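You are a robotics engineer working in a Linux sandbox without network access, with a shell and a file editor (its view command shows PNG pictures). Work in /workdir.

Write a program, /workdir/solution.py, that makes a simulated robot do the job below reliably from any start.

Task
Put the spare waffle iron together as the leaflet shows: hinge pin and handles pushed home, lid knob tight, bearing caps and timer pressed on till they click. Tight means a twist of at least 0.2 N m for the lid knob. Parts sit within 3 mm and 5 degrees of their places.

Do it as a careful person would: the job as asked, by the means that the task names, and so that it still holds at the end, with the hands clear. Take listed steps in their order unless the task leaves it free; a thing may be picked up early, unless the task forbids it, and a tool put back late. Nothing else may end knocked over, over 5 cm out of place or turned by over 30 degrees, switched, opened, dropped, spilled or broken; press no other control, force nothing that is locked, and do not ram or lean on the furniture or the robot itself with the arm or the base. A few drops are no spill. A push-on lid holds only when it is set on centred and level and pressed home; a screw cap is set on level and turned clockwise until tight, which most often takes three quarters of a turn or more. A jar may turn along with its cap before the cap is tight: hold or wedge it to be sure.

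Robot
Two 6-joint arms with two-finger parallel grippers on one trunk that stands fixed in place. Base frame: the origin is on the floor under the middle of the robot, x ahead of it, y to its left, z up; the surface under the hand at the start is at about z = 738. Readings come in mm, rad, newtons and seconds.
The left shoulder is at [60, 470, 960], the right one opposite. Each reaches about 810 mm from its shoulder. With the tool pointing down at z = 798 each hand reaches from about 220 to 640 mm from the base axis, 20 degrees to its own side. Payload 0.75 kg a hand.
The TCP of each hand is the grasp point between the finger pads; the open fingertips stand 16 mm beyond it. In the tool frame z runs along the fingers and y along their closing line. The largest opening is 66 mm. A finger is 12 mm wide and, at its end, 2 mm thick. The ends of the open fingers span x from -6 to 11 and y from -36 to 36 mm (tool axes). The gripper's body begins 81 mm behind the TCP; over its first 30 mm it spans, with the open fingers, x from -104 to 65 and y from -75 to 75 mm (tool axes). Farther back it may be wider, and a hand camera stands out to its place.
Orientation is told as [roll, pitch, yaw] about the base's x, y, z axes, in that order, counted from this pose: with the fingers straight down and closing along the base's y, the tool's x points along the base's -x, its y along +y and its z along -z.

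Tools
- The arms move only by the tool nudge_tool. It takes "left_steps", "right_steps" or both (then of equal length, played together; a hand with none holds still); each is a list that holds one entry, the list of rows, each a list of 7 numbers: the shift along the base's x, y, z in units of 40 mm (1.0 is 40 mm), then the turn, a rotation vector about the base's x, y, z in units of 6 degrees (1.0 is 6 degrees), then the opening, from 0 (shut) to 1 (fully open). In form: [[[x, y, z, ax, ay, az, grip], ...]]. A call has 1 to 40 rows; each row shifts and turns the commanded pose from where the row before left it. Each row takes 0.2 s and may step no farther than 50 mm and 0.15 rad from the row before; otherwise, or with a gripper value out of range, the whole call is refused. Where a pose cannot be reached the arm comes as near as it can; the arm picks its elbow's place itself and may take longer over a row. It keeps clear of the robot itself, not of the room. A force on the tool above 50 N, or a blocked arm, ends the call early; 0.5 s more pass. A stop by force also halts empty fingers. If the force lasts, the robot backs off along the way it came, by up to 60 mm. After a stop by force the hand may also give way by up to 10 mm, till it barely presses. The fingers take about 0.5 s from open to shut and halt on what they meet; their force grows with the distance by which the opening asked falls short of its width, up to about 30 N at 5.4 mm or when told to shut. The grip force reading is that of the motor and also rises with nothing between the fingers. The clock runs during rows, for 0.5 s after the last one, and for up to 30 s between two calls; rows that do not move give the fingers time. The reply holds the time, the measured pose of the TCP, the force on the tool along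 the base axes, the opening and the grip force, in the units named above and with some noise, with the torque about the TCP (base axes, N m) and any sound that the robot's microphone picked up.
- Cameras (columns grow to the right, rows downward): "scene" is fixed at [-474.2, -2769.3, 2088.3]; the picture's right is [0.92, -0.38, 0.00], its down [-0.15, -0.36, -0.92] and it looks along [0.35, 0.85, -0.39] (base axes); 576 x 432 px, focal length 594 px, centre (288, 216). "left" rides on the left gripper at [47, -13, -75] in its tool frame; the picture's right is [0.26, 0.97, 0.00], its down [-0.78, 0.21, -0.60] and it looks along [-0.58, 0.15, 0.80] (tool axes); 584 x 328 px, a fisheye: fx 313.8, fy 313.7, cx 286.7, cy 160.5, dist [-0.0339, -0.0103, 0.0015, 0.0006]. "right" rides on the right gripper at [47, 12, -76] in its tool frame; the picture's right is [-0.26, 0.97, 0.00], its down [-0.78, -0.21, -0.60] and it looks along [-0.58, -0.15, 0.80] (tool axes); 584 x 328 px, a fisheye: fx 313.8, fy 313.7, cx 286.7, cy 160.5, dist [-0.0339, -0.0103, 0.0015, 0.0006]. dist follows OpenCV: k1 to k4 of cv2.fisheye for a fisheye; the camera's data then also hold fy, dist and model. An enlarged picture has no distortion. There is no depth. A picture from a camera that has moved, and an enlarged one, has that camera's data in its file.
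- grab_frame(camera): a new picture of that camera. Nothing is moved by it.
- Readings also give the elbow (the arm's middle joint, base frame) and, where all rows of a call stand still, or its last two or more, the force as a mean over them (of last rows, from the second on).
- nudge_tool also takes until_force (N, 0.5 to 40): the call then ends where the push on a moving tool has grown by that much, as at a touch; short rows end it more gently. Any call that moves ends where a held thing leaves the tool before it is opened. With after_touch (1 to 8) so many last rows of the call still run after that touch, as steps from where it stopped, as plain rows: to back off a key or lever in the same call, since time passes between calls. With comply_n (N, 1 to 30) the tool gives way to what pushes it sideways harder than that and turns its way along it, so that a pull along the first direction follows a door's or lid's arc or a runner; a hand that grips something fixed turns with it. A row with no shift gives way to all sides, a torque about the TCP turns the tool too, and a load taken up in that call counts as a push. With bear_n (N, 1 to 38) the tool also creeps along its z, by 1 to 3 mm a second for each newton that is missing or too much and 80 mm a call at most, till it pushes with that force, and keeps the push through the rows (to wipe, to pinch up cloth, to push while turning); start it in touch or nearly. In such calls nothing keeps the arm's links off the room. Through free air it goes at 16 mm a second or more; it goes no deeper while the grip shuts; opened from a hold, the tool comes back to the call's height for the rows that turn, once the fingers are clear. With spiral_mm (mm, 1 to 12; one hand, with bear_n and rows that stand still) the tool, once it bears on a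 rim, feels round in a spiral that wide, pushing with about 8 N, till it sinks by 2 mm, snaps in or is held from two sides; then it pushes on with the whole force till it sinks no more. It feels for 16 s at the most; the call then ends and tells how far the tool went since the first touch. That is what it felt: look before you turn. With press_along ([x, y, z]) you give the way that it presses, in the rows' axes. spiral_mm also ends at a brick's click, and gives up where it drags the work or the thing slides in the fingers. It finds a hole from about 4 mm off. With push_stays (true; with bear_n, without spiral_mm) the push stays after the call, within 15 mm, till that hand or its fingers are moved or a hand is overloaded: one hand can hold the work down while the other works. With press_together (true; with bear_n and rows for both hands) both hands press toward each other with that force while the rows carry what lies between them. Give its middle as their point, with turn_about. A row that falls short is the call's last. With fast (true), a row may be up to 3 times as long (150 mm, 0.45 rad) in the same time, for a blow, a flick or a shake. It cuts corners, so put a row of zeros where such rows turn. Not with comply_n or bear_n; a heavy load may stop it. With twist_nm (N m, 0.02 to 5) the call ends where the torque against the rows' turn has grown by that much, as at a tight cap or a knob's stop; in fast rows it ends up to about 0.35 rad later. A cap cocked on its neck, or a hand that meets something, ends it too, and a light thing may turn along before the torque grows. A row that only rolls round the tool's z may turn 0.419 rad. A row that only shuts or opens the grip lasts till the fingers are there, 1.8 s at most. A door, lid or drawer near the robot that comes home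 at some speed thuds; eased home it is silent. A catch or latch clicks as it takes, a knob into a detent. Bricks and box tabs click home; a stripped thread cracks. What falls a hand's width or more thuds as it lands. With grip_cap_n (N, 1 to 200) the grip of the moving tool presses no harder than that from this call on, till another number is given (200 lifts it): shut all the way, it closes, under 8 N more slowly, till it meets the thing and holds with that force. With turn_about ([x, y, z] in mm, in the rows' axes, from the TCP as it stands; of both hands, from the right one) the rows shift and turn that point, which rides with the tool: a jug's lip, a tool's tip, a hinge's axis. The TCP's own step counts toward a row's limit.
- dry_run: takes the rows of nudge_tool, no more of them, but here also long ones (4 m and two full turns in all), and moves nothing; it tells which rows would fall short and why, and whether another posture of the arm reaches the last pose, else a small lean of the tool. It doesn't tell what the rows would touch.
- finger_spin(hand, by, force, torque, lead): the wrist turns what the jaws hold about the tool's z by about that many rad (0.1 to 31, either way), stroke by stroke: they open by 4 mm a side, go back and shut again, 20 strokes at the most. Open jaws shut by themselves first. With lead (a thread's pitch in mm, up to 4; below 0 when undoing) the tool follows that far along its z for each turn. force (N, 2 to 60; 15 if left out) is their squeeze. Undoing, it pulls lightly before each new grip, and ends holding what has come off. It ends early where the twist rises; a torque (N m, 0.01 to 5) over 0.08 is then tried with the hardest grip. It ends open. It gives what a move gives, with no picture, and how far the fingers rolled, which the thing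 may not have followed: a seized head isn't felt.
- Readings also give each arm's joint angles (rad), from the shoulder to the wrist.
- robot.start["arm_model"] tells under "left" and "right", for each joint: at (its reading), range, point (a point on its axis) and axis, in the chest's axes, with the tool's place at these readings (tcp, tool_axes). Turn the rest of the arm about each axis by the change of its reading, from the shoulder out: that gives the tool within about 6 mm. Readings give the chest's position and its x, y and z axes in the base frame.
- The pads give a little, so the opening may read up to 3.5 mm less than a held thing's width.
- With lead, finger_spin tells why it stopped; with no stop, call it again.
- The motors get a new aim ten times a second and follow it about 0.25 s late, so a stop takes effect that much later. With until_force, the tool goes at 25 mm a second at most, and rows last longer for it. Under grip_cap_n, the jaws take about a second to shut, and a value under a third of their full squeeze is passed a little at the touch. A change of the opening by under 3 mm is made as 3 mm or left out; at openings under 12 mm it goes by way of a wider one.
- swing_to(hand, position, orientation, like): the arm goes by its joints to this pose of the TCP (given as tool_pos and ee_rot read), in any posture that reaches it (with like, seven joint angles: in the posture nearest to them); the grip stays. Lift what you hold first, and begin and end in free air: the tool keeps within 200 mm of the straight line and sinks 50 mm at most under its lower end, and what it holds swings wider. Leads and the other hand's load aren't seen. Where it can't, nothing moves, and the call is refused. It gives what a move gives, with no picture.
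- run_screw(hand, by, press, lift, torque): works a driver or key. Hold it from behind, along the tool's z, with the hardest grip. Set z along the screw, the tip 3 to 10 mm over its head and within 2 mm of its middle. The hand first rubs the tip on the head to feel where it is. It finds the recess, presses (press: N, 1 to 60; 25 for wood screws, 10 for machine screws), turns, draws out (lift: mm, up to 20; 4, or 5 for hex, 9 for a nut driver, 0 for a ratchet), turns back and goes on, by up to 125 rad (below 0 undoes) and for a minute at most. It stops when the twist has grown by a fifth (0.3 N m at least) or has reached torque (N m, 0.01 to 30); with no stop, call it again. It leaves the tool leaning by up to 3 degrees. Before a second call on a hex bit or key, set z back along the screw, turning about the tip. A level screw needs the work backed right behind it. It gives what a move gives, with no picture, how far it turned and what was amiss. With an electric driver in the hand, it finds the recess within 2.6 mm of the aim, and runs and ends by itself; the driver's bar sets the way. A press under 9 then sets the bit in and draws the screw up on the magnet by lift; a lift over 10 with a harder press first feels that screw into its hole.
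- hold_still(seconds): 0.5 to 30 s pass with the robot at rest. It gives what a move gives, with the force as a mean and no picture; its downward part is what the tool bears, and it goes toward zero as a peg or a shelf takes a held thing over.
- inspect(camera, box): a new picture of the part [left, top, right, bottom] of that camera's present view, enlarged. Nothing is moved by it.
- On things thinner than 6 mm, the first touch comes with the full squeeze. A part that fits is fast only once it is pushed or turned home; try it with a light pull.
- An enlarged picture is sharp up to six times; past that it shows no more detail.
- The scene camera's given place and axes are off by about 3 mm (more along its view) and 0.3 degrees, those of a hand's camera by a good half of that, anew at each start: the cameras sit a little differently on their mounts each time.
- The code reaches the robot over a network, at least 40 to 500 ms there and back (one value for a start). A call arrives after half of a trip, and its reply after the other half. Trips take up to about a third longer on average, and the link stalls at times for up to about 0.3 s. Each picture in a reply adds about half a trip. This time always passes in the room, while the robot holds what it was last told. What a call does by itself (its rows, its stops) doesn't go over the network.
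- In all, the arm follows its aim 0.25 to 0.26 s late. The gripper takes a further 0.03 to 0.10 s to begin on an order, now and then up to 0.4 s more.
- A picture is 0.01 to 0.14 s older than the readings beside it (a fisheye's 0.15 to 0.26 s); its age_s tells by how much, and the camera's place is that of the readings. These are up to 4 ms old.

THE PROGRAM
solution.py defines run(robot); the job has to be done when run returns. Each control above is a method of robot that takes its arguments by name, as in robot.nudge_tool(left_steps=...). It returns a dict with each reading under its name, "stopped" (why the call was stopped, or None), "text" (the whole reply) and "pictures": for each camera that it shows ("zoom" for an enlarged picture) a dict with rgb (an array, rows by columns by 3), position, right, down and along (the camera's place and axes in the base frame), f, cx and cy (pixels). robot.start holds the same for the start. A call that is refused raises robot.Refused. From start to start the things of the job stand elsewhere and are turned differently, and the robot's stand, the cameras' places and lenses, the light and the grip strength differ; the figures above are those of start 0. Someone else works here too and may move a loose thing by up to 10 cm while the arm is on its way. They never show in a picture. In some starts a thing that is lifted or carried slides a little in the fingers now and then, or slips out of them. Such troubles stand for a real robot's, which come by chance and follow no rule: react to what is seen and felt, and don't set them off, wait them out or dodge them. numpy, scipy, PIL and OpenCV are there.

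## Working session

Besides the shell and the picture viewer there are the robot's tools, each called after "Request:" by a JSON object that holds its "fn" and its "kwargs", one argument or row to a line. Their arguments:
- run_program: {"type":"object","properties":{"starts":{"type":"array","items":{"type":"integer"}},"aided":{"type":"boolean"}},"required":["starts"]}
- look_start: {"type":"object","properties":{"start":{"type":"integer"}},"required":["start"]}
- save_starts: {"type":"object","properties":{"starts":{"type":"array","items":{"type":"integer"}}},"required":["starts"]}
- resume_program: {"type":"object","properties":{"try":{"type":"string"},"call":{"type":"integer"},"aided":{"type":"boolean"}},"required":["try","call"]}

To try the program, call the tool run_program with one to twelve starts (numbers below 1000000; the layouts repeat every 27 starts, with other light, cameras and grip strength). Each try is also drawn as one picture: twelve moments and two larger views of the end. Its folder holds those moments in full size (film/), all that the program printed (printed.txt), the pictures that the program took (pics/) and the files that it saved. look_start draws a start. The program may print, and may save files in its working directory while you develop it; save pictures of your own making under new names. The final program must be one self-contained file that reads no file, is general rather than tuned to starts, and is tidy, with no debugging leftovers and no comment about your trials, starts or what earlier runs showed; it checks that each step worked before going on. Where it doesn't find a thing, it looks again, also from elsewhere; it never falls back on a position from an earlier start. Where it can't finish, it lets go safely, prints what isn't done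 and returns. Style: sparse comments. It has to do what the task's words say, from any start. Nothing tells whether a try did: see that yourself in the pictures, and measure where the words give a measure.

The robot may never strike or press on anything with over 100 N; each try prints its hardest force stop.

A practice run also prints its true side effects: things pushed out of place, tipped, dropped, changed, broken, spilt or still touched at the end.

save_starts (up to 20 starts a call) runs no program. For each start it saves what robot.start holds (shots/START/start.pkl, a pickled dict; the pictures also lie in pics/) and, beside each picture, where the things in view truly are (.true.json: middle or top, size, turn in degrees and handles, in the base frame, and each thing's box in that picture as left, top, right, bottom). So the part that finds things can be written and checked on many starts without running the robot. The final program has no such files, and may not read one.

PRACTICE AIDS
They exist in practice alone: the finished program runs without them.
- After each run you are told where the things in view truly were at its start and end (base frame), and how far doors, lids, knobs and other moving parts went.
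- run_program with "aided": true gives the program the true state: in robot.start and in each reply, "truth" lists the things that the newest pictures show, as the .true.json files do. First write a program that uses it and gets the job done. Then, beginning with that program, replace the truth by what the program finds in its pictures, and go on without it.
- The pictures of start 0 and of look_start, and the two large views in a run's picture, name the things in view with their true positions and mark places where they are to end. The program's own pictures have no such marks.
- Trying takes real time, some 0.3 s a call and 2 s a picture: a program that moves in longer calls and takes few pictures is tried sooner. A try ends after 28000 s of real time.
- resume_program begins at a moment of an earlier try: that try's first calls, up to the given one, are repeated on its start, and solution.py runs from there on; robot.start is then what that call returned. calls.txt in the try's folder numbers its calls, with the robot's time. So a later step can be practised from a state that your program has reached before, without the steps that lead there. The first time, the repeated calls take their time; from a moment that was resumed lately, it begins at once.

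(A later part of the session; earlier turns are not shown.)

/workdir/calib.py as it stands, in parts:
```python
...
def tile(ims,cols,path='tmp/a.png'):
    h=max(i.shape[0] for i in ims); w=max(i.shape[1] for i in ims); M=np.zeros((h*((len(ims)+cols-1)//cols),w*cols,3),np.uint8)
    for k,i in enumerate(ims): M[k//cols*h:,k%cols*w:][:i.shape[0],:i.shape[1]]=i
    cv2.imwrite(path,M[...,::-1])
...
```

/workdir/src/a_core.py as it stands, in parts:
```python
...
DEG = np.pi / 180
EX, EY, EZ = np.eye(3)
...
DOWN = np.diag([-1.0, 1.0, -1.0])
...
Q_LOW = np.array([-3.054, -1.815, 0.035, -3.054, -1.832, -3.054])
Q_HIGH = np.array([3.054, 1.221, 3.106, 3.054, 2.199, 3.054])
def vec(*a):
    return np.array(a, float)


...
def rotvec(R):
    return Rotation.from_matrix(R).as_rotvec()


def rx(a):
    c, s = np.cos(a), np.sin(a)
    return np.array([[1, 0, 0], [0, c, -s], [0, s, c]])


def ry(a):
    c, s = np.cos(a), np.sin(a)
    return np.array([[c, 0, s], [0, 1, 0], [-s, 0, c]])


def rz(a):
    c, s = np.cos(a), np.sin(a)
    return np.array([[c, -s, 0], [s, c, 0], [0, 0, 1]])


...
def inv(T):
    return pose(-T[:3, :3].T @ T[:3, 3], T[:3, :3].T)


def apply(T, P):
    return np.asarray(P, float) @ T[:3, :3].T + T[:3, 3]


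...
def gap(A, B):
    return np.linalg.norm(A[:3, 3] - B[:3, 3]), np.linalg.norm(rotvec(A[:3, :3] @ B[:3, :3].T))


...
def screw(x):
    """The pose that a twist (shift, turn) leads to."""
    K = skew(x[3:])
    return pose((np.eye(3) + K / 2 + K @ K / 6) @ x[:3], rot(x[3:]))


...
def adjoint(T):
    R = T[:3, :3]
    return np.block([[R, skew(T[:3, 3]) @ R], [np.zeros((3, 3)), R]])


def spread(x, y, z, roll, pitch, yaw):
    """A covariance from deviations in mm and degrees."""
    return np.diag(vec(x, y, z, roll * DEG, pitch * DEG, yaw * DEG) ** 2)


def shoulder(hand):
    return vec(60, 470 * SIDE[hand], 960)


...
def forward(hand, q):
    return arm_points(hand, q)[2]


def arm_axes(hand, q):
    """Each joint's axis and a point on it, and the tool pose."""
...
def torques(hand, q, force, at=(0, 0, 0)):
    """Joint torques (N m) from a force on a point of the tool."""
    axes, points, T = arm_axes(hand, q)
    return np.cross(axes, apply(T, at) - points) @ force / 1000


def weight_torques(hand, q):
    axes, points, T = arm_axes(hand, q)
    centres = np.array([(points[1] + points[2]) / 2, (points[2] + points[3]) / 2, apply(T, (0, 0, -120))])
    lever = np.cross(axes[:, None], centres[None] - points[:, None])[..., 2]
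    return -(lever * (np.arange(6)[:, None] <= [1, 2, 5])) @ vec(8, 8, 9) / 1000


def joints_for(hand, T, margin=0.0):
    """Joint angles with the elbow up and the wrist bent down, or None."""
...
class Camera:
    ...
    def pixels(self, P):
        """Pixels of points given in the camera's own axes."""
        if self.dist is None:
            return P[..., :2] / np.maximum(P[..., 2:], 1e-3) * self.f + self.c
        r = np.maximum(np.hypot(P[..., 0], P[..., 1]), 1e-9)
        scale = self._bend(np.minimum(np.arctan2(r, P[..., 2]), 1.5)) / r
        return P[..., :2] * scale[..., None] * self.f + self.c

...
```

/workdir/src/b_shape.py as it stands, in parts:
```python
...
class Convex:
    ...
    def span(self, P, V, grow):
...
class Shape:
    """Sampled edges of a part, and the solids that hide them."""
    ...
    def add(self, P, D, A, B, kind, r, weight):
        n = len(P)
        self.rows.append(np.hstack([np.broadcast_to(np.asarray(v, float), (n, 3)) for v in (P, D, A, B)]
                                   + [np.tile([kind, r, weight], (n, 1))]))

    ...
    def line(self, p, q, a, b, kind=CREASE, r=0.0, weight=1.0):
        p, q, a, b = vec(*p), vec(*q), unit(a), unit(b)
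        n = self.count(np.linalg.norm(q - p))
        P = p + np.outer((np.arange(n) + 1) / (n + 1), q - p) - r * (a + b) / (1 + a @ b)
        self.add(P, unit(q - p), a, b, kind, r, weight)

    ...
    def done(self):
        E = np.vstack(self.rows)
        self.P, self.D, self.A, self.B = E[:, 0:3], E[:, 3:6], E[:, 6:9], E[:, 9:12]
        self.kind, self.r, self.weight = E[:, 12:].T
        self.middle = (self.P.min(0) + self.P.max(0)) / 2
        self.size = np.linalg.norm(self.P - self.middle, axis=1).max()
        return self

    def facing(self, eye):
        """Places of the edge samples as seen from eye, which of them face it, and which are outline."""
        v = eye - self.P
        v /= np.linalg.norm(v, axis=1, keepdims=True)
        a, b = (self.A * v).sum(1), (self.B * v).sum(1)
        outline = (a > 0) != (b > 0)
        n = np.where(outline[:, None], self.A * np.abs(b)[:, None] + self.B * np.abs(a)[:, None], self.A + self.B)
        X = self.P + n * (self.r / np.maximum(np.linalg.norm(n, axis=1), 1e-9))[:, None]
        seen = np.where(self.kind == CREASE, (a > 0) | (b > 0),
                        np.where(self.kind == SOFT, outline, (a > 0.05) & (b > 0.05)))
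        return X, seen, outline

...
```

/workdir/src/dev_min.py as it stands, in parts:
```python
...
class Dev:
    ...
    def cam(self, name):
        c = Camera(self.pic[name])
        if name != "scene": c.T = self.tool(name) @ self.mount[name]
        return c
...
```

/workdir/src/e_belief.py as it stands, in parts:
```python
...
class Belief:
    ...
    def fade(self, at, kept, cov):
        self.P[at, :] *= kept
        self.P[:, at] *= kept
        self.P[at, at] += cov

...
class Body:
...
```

View /workdir/tmp/a.png

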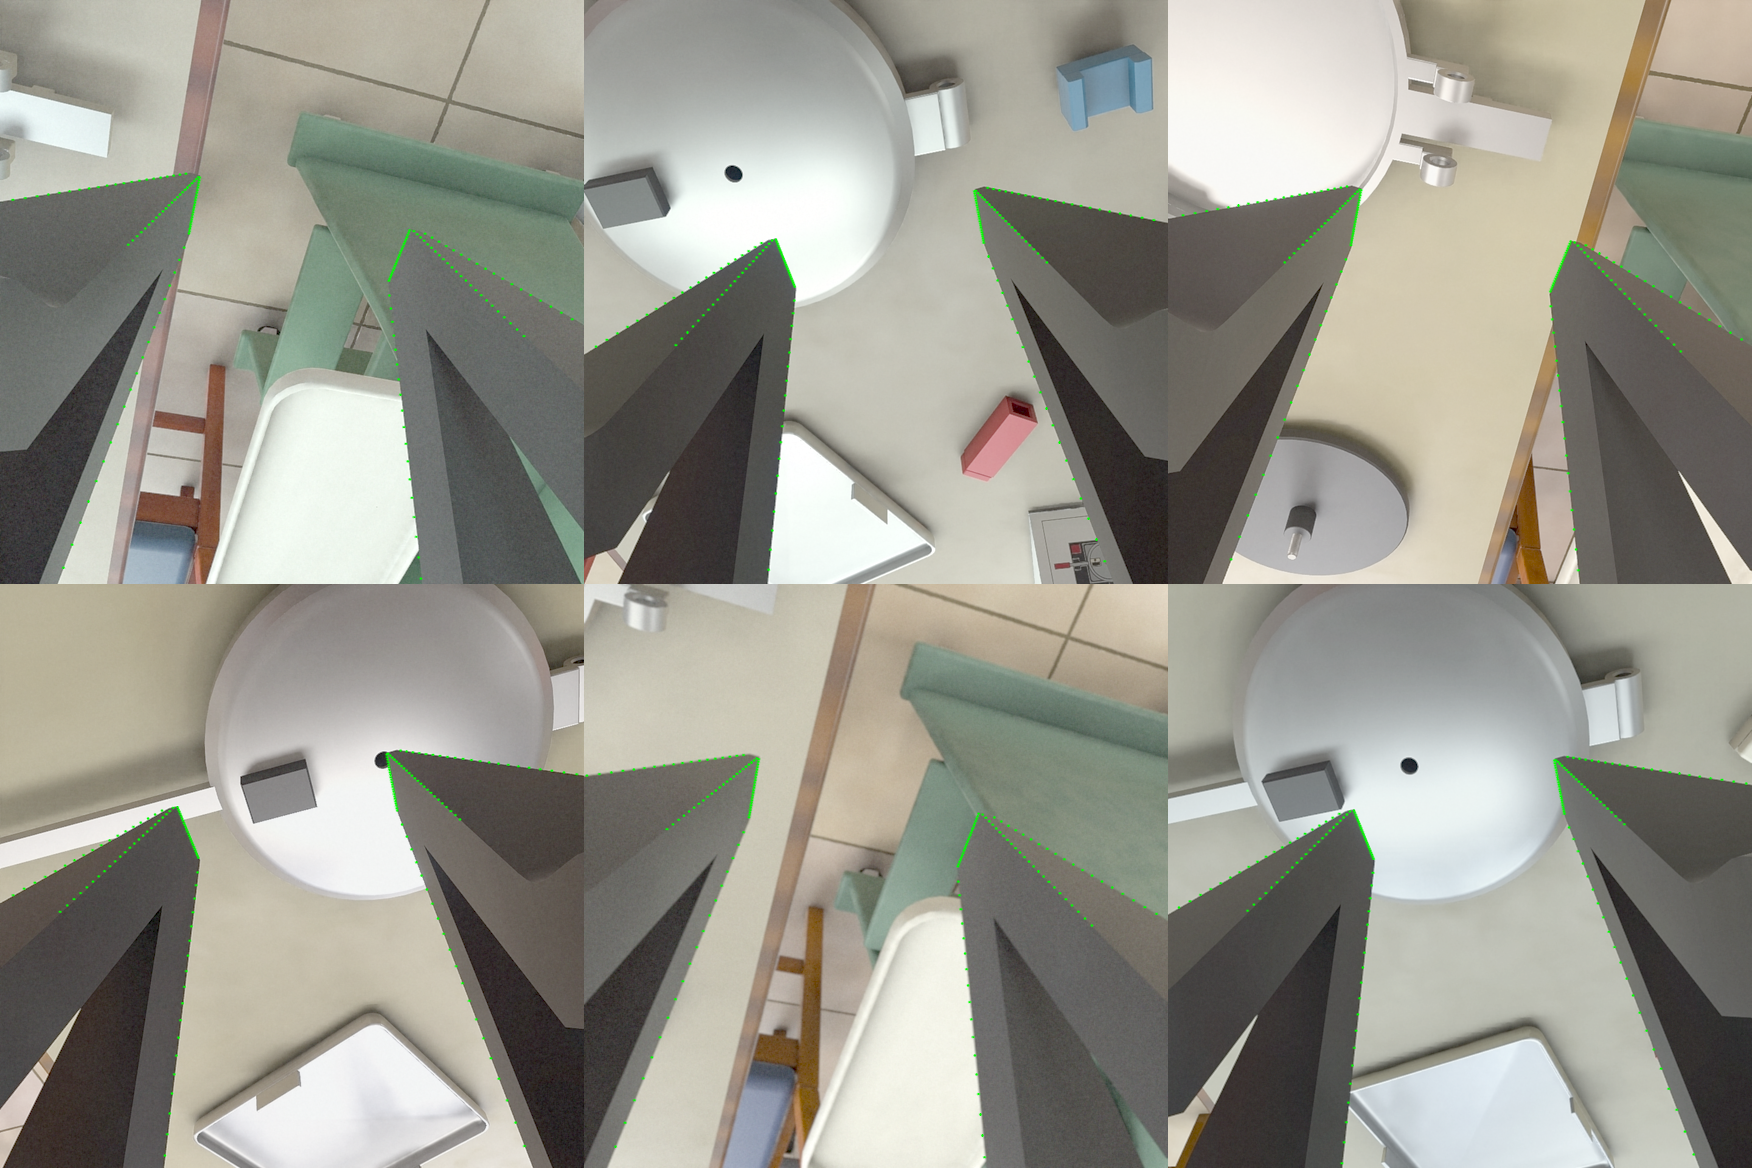

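```bash
cd /workdir; cat > src/f_arm.py <<'E'


# ---------------------------------------------------------------- the arms

PLAY = vec(0.2, 1.7, 0.5, 0.3, 0.3, 0.35) * DEG
GIVE = vec(0.2, 0.22, 0.2, 1.0, 1.0, 1.0) * DEG
SAG = vec(0, 0.65, 0.6, 0, 0, 0)
Q_MID = vec(0.5, 0.3, 1.5, 0, 1.2, 0)
DRIFT = spread(0.45, 0.45, 0.45, 0.08, 0.08, 0.08)
FINGER = np.array([(-1.6, 0, 16), (8.5, 0, 16), (8.5, 1.3, 16), (-1.6, 1.3, 16), (18, 5, -34), (18, 25, -34),
                   (-29, 7, -60), (-29, 25, -60), (18, 7, -60), (18, 25, -60)])
KNUCKLE = np.array([(21 + 11 * np.cos(a), y, 11 * np.sin(a) - 46) for a in np.arange(12) * np.pi / 6 for y in (5, 26)]
                   + [(x, y, -66) for x in (-28, 24) for y in (6, 30)])


def finger_edges(width):
    s = Shape(1.5)
    for k in (-1, 1):
        back, front, outer, heel, brow = [(x, k * (y + width / 2), z) for x, y, z in (
            (-1.62, -0.13, 16), (8.45, -0.13, 16), (8.45, 1.14, 16), (-23.5, 5.94, -45), (15.65, 18.96, -22))]
        s.line(front, back, (0, -k, 0), EZ, weight=3)
        s.line(back, heel, (0, -k, 0), (-1, 0, 0.15))
        s.line(outer, brow, (0, k, 0.4), (1, 0, 0.25))
    return s.done()


def read_pose(reply, hand):
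    roll, pitch, yaw = reply[hand + "_ee_rot"]
    return pose(reply[hand + "_tool_pos"], rz(yaw) @ ry(pitch) @ rx(roll) @ DOWN)


class Arm:
    """One arm: where its tool truly is, and the rows that bring it somewhere in spite of play and sag."""

    def __init__(self, hand, start, belief):
        self.hand, self.belief = hand, belief
        self.errors = np.zeros(36)
        deviation = np.r_[vec(1.5, 0.6, 0.6, 3.5, 2.5, 4) * DEG, np.full(6, 0.25 * DEG),
                          vec(0, 0.03, 0.08, 0.3, 0.3, 0) * DEG, 5, 5, 5, np.full(3, 0.35 * DEG),
                          0.8, 0.8, 0.8, np.full(3, 0.1 * DEG), np.sqrt(np.diag(DRIFT))]
        belief.add(self, np.diag(deviation ** 2))
        self.held, self.grip, self.q = None, 1.0, None
        self.bias, self.side = np.zeros(6), np.zeros(6)
        self.note(start)
        self.command = forward(hand, self.q)
        self.given_mount = inv(read_pose(start, hand)) @ Camera(start["pictures"][hand]).T
        self.lens = Camera(start["pictures"][hand])
        self.eye = Body(belief, self, self.given_mount, spread(1.8, 1.8, 1.8, 0.17, 0.17, 0.17))
        self.fingers = Body(belief, self, np.eye(4), np.zeros((6, 6)))

    def note(self, reply):
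        q = np.delete(np.array(reply[self.hand + "_joint angles"], float), 2)
        finer = joints_for(self.hand, read_pose(reply, self.hand))
        if finer is not None and np.abs(finer - q).max() < 0.004:
            q = finer
        if self.q is not None:
            far, turned = gap(forward(self.hand, q), forward(self.hand, self.q))
            kept = np.exp(-far / 200 - turned / 1.5)
            self.errors[30:] *= kept
            self.belief.fade(slice(self.at.stop - 6, self.at.stop), kept, (1 - kept ** 2) * DRIFT)
        self.q = q
        self.width = reply[self.hand + "_gripper_width"]
        self.force = np.array(reply.get(self.hand + "_mean force", reply[self.hand + "_contact_force"]))

    def load(self, q):
        tau = weight_torques(self.hand, q)
        if self.held is not None and self.held.borne:
            tau = tau + torques(self.hand, q, -EZ * self.held.borne, apply(self.held.local, self.held.kind.centre))
        return tau

    def _offsets(self, q):
        e = self.errors
        return e[:6] + e[6:12] * (q - Q_MID) + e[12:18] * self.load(q)

    def _ends(self):
        S = pose(shoulder(self.hand))
        return S @ screw(self.errors[18:24]) @ inv(S), screw(self.errors[24:30] + self.errors[30:])

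    def pose(self, q=None):
        q = self.q if q is None else q
        base, tool = self._ends()
        return base @ forward(self.hand, q + self._offsets(q)) @ tool

    def joints(self, T, margin=0.05):
        """The readings at which the tool truly is at T, or None."""
        base, tool = self._ends()
        q = joints_for(self.hand, inv(base) @ T @ inv(tool))
        if q is None:
            return None
        q = q - self._offsets(q - self.errors[:6])
        inside = np.all(q > Q_LOW + margin) and np.all(q < Q_HIGH - margin)
        return q if inside and q[2] > 0.3 + margin and q[4] > 0.15 + margin else None

    def slopes(self):
        axes, points, T = arm_axes(self.hand, self.q + self._offsets(self.q))
        J = np.vstack([(np.cross(axes, T[:3, 3] - points) @ T[:3, :3]).T, (axes @ T[:3, :3]).T])
        G = np.zeros((6, len(self.belief.P)))
        G[:, self.at] = np.hstack([J, J * (self.q - Q_MID), J * self.load(self.q),
                                   adjoint(inv(T) @ pose(shoulder(self.hand))), np.eye(6), np.eye(6)])
        return G

    def shift(self, dx):
        self.errors = self.errors + dx

    def sag(self, q):
        return GIVE * (self.load(q) - (1 - SAG) * weight_torques(self.hand, q))

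    def rows(self, path, push=None):
        """Rows for a list of joint readings; push is a force that the tool is to exert at the end."""
        rows, last = [], self.q
        for k, q in enumerate(path):
            self.side = np.clip(self.side + (q - last) / (0.04 * DEG + 0.04 * PLAY), -1, 1)
            self.aim = q - self.sag(q) - self.bias + self.side * PLAY / 2
            if push is not None:
                self.aim = self.aim + GIVE * torques(self.hand, q, push[k])
            rows += self.rows_to(forward(self.hand, self.aim))
            last = q
        return rows

    def rows_to(self, T):
        shift = T[:3, 3] - self.command[:3, 3]
        turn = rotvec(T[:3, :3] @ self.command[:3, :3].T)
        n = int(max(np.linalg.norm(shift) / 48, np.linalg.norm(turn) / 0.145)) + 1
        self.command = T
        return [[*map(float, shift / 40 / n), *map(float, turn / (6 * DEG) / n), self.grip]] * n

    def learn(self):
        """After a move through free air: correct the sag by where the joints came to rest."""
        off = self.q - self.aim - self.sag(self.q) - self.bias
        sliding = np.abs(self.side) > 0.9
        beyond = off - np.clip(off, -PLAY / 2, PLAY / 2)
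        self.bias += np.where(sliding, 0.5 * (off + self.side * PLAY / 2 + beyond), beyond)
        self.side = np.clip(-(self.q - self.aim - self.sag(self.q) - self.bias) / (PLAY / 2), -1, 1)

    def mask(self, view):
        covered = np.zeros(view.free.shape, np.uint8)
        back = inv(self.eye.local)
        for k in (-1, 1):
            for piece in (FINGER, KNUCKLE):
                P = apply(back, (piece + EY * self.width / 2) * (1, k, 1))
                P = P[P[:, 2] > 1]
                rim = P[ConvexHull(P[:, :2] / P[:, 2:]).vertices]
                rim = np.concatenate([np.linspace(rim[i - 1], rim[i], 8) for i in range(len(rim))])
                cv2.fillPoly(covered, [np.clip(view.cam.pixels(rim), -9000, 9000).round().astype(np.int32)], 1)
        grow = 2 * int(1.5 + view.cam.f[0] / 300) + 1
        view.free = (cv2.dilate(covered, np.ones((grow, grow))) == 0) & (view.rgb.max(2) > 0)
E
python - <<'E'
s=open('/workdir/src/b_shape.py').read()
s=s.replace('''    def facing(self, eye):''','''    def skin(self, step=2.5):
        """Points on the upper and the lower surface."""
        low, high = self.P.min(0) - 3, self.P.max(0) + 3
        x, y = np.meshgrid(np.arange(low[0], high[0], step), np.arange(low[1], high[1], step))
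        P = np.stack([x.ravel(), y.ravel(), np.zeros(x.size)], 1)
        V = np.tile(EZ, (len(P), 1))
        found = [self.P]
        for body, hole, _ in self.solids:
            bottom, top = body.span(P, V, 0)
            if hole is not None:
                first, last = hole.span(P, V, 0)
                top, bottom = (np.where((first < top) & (top < last), first, top),
                               np.where((first < bottom) & (bottom < last), last, bottom))
            found += [(P + np.outer(z, EZ))[bottom < top] for z in (bottom, top)]
        return np.vstack(found)

    def facing(self, eye):''')
open('/workdir/src/b_shape.py','w').write(s)
E
grep -h -A12 '"leaflet"' -o shots/*/pics/*.true.json | head -2; python - <<'E'
import json,glob
for f in sorted(glob.glob('/workdir/shots/*/pics/*.true.json')):
    for t in json.load(open(f))['things']:
        if t['name']=='leaflet': print(f,t)
import pickle
L=pickle.load(open('/workdir/runs/008_start3/log.pkl','rb'))
print([t for e in L for t in e['truth'] if t['name']=='leaflet'][:1])
E
```

```text
[{'name': 'leaflet', 'centre': [857.0, -243.0, 881.0], 'size': [420.0, 193.0, 265.0], 'yaw': -92.0, 'tilt': 0, 'foot_top_z': [748.0, 1014.0]}]
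```

```bash
cd /workdir; ls -la . src; wc -l src/*; cat src/a_core.py
```

```text
.:
total 184
drwxr-xr-x  8 agent agent  4096 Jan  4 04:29 .
drwxr-xr-x 22 root  root   4096 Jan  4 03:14 ..
-rw-r--r--  1 agent agent 42389 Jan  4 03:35 alltruth.txt
-rw-r--r--  1 agent agent  3492 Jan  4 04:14 bundle.py
-rw-r--r--  1 agent agent  4858 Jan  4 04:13 calib.py
-rw-r--r--  1 agent agent   533 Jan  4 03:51 crop.py
-rw-r--r--  1 agent agent  3459 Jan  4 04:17 dims1.pkl
-rw-r--r--  1 agent agent   675 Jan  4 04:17 errm.py
-rw-r--r--  1 agent agent  2994 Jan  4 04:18 errm2.py
-rw-r--r--  1 agent agent   742 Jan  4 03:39 exp1.py
-rw-r--r--  1 agent agent  2493 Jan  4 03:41 exp2.py
-rw-r--r--  1 agent agent   829 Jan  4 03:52 exp3.py
-rw-r--r--  1 agent agent  1916 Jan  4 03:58 exp4.py
-rw-r--r--  1 agent agent   854 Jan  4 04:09 exp5.py
-rw-r--r--  1 agent agent  1079 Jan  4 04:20 exp6.py
-rw-r--r--  1 agent agent  2109 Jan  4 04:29 fing.py
-rw-r--r--  1 agent agent   309 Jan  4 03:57 m2.py
-rw-r--r--  1 agent agent  7029 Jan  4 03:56 meas.py
-rw-r--r--  1 agent agent   764 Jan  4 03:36 mont.py
drwxr-xr-x  2 agent agent  4096 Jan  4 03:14 pics
-rw-r--r--  1 agent agent  1211 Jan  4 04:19 plot.py
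-rw-r--r--  1 agent agent  8867 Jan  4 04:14 pmodels.py
drwxr-xr-x 17 agent agent  4096 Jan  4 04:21 runs
drwxr-xr-x 32 agent agent  4096 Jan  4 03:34 shots
-rw-r--r--  1 agent agent   658 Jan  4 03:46 showlog.py
-rw-r--r--  1 agent agent  9941 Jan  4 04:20 solution.py
drwxr-xr-x  2 agent agent  4096 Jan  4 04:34 src
drwxr-xr-x  3 agent agent  4096 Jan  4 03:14 start0
drwxr-xr-x  2 agent agent  4096 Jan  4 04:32 tmp
-rw-r--r--  1 agent agent  1346 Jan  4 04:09 topview.py

src:
total 52
drwxr-xr-x 2 agent agent 4096 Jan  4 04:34 .
drwxr-xr-x 8 agent agent 4096 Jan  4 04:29 ..
-rw-r--r-- 1 agent agent 6492 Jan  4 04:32 a_core.py
-rw-r--r-- 1 agent agent 7864 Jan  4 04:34 b_shape.py
-rw-r--r-- 1 agent agent 5649 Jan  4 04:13 c_edge.py
-rw-r--r-- 1 agent agent 4006 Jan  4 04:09 dev_min.py
-rw-r--r-- 1 agent agent 5906 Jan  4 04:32 e_belief.py
-rw-r--r-- 1 agent agent 7002 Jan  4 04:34 f_arm.py
  215 src/a_core.py
  178 src/b_shape.py
  113 src/c_edge.py
   82 src/dev_min.py
  146 src/e_belief.py
  146 src/f_arm.py
  880 total
import cv2
import numpy as np
from scipy.optimize import least_squares
from scipy.spatial import ConvexHull
from scipy.spatial.transform import Rotation

DEG = np.pi / 180
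EX, EY, EZ = np.eye(3)
SIDE = {"left": 1.0, "right": -1.0}
DOWN = np.diag([-1.0, 1.0, -1.0])
UPPER, UPPER_LEAN, FORE, HAND = 305.94, 0.1974, 300.0, 199.8
Q_LOW = np.array([-3.054, -1.815, 0.035, -3.054, -1.832, -3.054])
Q_HIGH = np.array([3.054, 1.221, 3.106, 3.054, 2.199, 3.054])


def vec(*a):
    return np.array(a, float)


def unit(v):
    v = np.asarray(v, float)
    return v / max(np.linalg.norm(v), 1e-12)


def wrap(a, period=2 * np.pi):
    return (a + period / 2) % period - period / 2


def rot(v):
    return cv2.Rodrigues(np.asarray(v, float).reshape(3, 1))[0]


def rotvec(R):
    return Rotation.from_matrix(R).as_rotvec()


def rx(a):
    c, s = np.cos(a), np.sin(a)
    return np.array([[1, 0, 0], [0, c, -s], [0, s, c]])


def ry(a):
    c, s = np.cos(a), np.sin(a)
    return np.array([[c, 0, s], [0, 1, 0], [-s, 0, c]])


def rz(a):
    c, s = np.cos(a), np.sin(a)
    return np.array([[c, -s, 0], [s, c, 0], [0, 0, 1]])


def pose(p=(0, 0, 0), R=None):
    T = np.eye(4)
    T[:3, 3] = p
    if R is not None:
        T[:3, :3] = R
    return T


def flat(x, y, z, yaw=0.0):
    return pose((x, y, z), rz(yaw))


def inv(T):
    return pose(-T[:3, :3].T @ T[:3, 3], T[:3, :3].T)


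def apply(T, P):
    return np.asarray(P, float) @ T[:3, :3].T + T[:3, 3]


def shifted(T, d):
    return pose(T[:3, 3] + d, T[:3, :3])


def yaw_of(T):
    return np.arctan2(T[1, 0] - T[0, 1], T[0, 0] + T[1, 1])


def gap(A, B):
    return np.linalg.norm(A[:3, 3] - B[:3, 3]), np.linalg.norm(rotvec(A[:3, :3] @ B[:3, :3].T))


def blend(A, B, t):
    turn = rotvec(B[:3, :3] @ A[:3, :3].T)
    return pose(A[:3, 3] + t * (B[:3, 3] - A[:3, 3]), rot(t * turn) @ A[:3, :3])


def skew(w):
    return np.array([[0, -w[2], w[1]], [w[2], 0, -w[0]], [-w[1], w[0], 0]])


def screw(x):
    """The pose that a twist (shift, turn) leads to."""
    K = skew(x[3:])
    return pose((np.eye(3) + K / 2 + K @ K / 6) @ x[:3], rot(x[3:]))


def unscrew(T):
    w = rotvec(T[:3, :3])
    K = skew(w)
    return np.r_[np.linalg.solve(np.eye(3) + K / 2 + K @ K / 6, T[:3, 3]), w]


def adjoint(T):
    R = T[:3, :3]
    return np.block([[R, skew(T[:3, 3]) @ R], [np.zeros((3, 3)), R]])


def spread(x, y, z, roll, pitch, yaw):
    """A covariance from deviations in mm and degrees."""
    return np.diag(vec(x, y, z, roll * DEG, pitch * DEG, yaw * DEG) ** 2)


def shoulder(hand):
    return vec(60, 470 * SIDE[hand], 960)


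def arm_points(hand, q):
    """Elbow, wrist and tool pose for six joint angles."""
    s = SIDE[hand]
    base = rz(-s * q[0])
    elbow = shoulder(hand) + base @ ry(q[1] + UPPER_LEAN)[:, 2] * UPPER
    R = base @ ry(q[1] + q[2])
    wrist = elbow + R[:, 2] * FORE
    R = R @ rz(-s * q[3]) @ ry(q[4]) @ rz(-s * q[5])
    return elbow, wrist, pose(wrist + R[:, 2] * HAND, R)


def forward(hand, q):
    return arm_points(hand, q)[2]


def arm_axes(hand, q):
    """Each joint's axis and a point on it, and the tool pose."""
    s = SIDE[hand]
    elbow, wrist, T = arm_points(hand, q)
    across = rz(-s * q[0])[:, 1]
    fore = (wrist - elbow) / FORE
    axes = np.array([-s * EZ, across, across, -s * fore, rot(-s * q[3] * fore) @ across, -s * T[:3, 2]])
    return axes, np.array([shoulder(hand), shoulder(hand), elbow, wrist, wrist, wrist]), T


def torques(hand, q, force, at=(0, 0, 0)):
    """Joint torques (N m) from a force on a point of the tool."""
    axes, points, T = arm_axes(hand, q)
    return np.cross(axes, apply(T, at) - points) @ force / 1000


def weight_torques(hand, q):
    axes, points, T = arm_axes(hand, q)
    centres = np.array([(points[1] + points[2]) / 2, (points[2] + points[3]) / 2, apply(T, (0, 0, -120))])
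    lever = np.cross(axes[:, None], centres[None] - points[:, None])[..., 2]
    return -(lever * (np.arange(6)[:, None] <= [1, 2, 5])) @ vec(8, 8, 9) / 1000


def joints_for(hand, T, margin=0.0):
    """Joint angles with the elbow up and the wrist bent down, or None."""
    s = SIDE[hand]
    w = T[:3, 3] - HAND * T[:3, 2] - shoulder(hand)
    d = np.linalg.norm(w)
    if not 120 < d < UPPER + FORE - 0.5:
        return None
    yaw = np.arctan2(w[1], w[0])
    aim = np.arctan2(np.hypot(w[0], w[1]), w[2])
    upper = aim - np.arccos((UPPER ** 2 + d * d - FORE ** 2) / (2 * UPPER * d))
    fore = aim + np.arccos((FORE ** 2 + d * d - UPPER ** 2) / (2 * FORE * d))
    M = (rz(yaw) @ ry(fore)).T @ T[:3, :3]
    q = vec(-s * yaw, upper - UPPER_LEAN, fore - upper + UPPER_LEAN, -s * np.arctan2(M[1, 2], M[0, 2]),
            np.arccos(np.clip(M[2, 2], -1, 1)), -s * np.arctan2(M[2, 1], -M[2, 0]))
    if np.any(q < Q_LOW + margin) or np.any(q > Q_HIGH - margin):
        return None
    return q


class Camera:
    def __init__(self, pic):
        self.rgb = pic.get("rgb")
        R = np.array([pic["right"], pic["down"], pic["along"]], float).T
        u, _, v = np.linalg.svd(R)
        self.T = pose(pic["position"], u @ v)
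        self.f = vec(pic["f"], pic.get("fy", pic["f"]))
        self.c = vec(pic["cx"], pic["cy"])
        self.dist = np.array(pic["dist"], float) if pic.get("model") == "fisheye" else None

    def _bend(self, th):
        t = th * th
        k = self.dist
        return th * (1 + t * (k[0] + t * (k[1] + t * (k[2] + t * k[3]))))

    def pixels(self, P):
        """Pixels of points given in the camera's own axes."""
        if self.dist is None:
            return P[..., :2] / np.maximum(P[..., 2:], 1e-3) * self.f + self.c
        r = np.maximum(np.hypot(P[..., 0], P[..., 1]), 1e-9)
        scale = self._bend(np.minimum(np.arctan2(r, P[..., 2]), 1.5)) / r
        return P[..., :2] * scale[..., None] * self.f + self.c

    def project(self, P):
        return self.pixels(apply(inv(self.T), P))

    def rays(self, uv):
        m = (np.asarray(uv, float) - self.c) / self.f
        if self.dist is not None:
            r = np.maximum(np.linalg.norm(m, axis=-1), 1e-9)
            th = r.copy()
            for _ in range(6):
                th = th + (r - self._bend(th))
            m = m * (np.tan(np.minimum(th, 1.5)) / r)[..., None]
        d = np.concatenate([m, np.ones(m.shape[:-1] + (1,))], -1) @ self.T[:3, :3].T
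        return d / np.linalg.norm(d, axis=-1, keepdims=True)

    def on_level(self, uv, z):
        d = self.rays(uv)
        return self.T[:3, 3] + d * ((z - self.T[2, 3]) / d[..., 2])[..., None]
```

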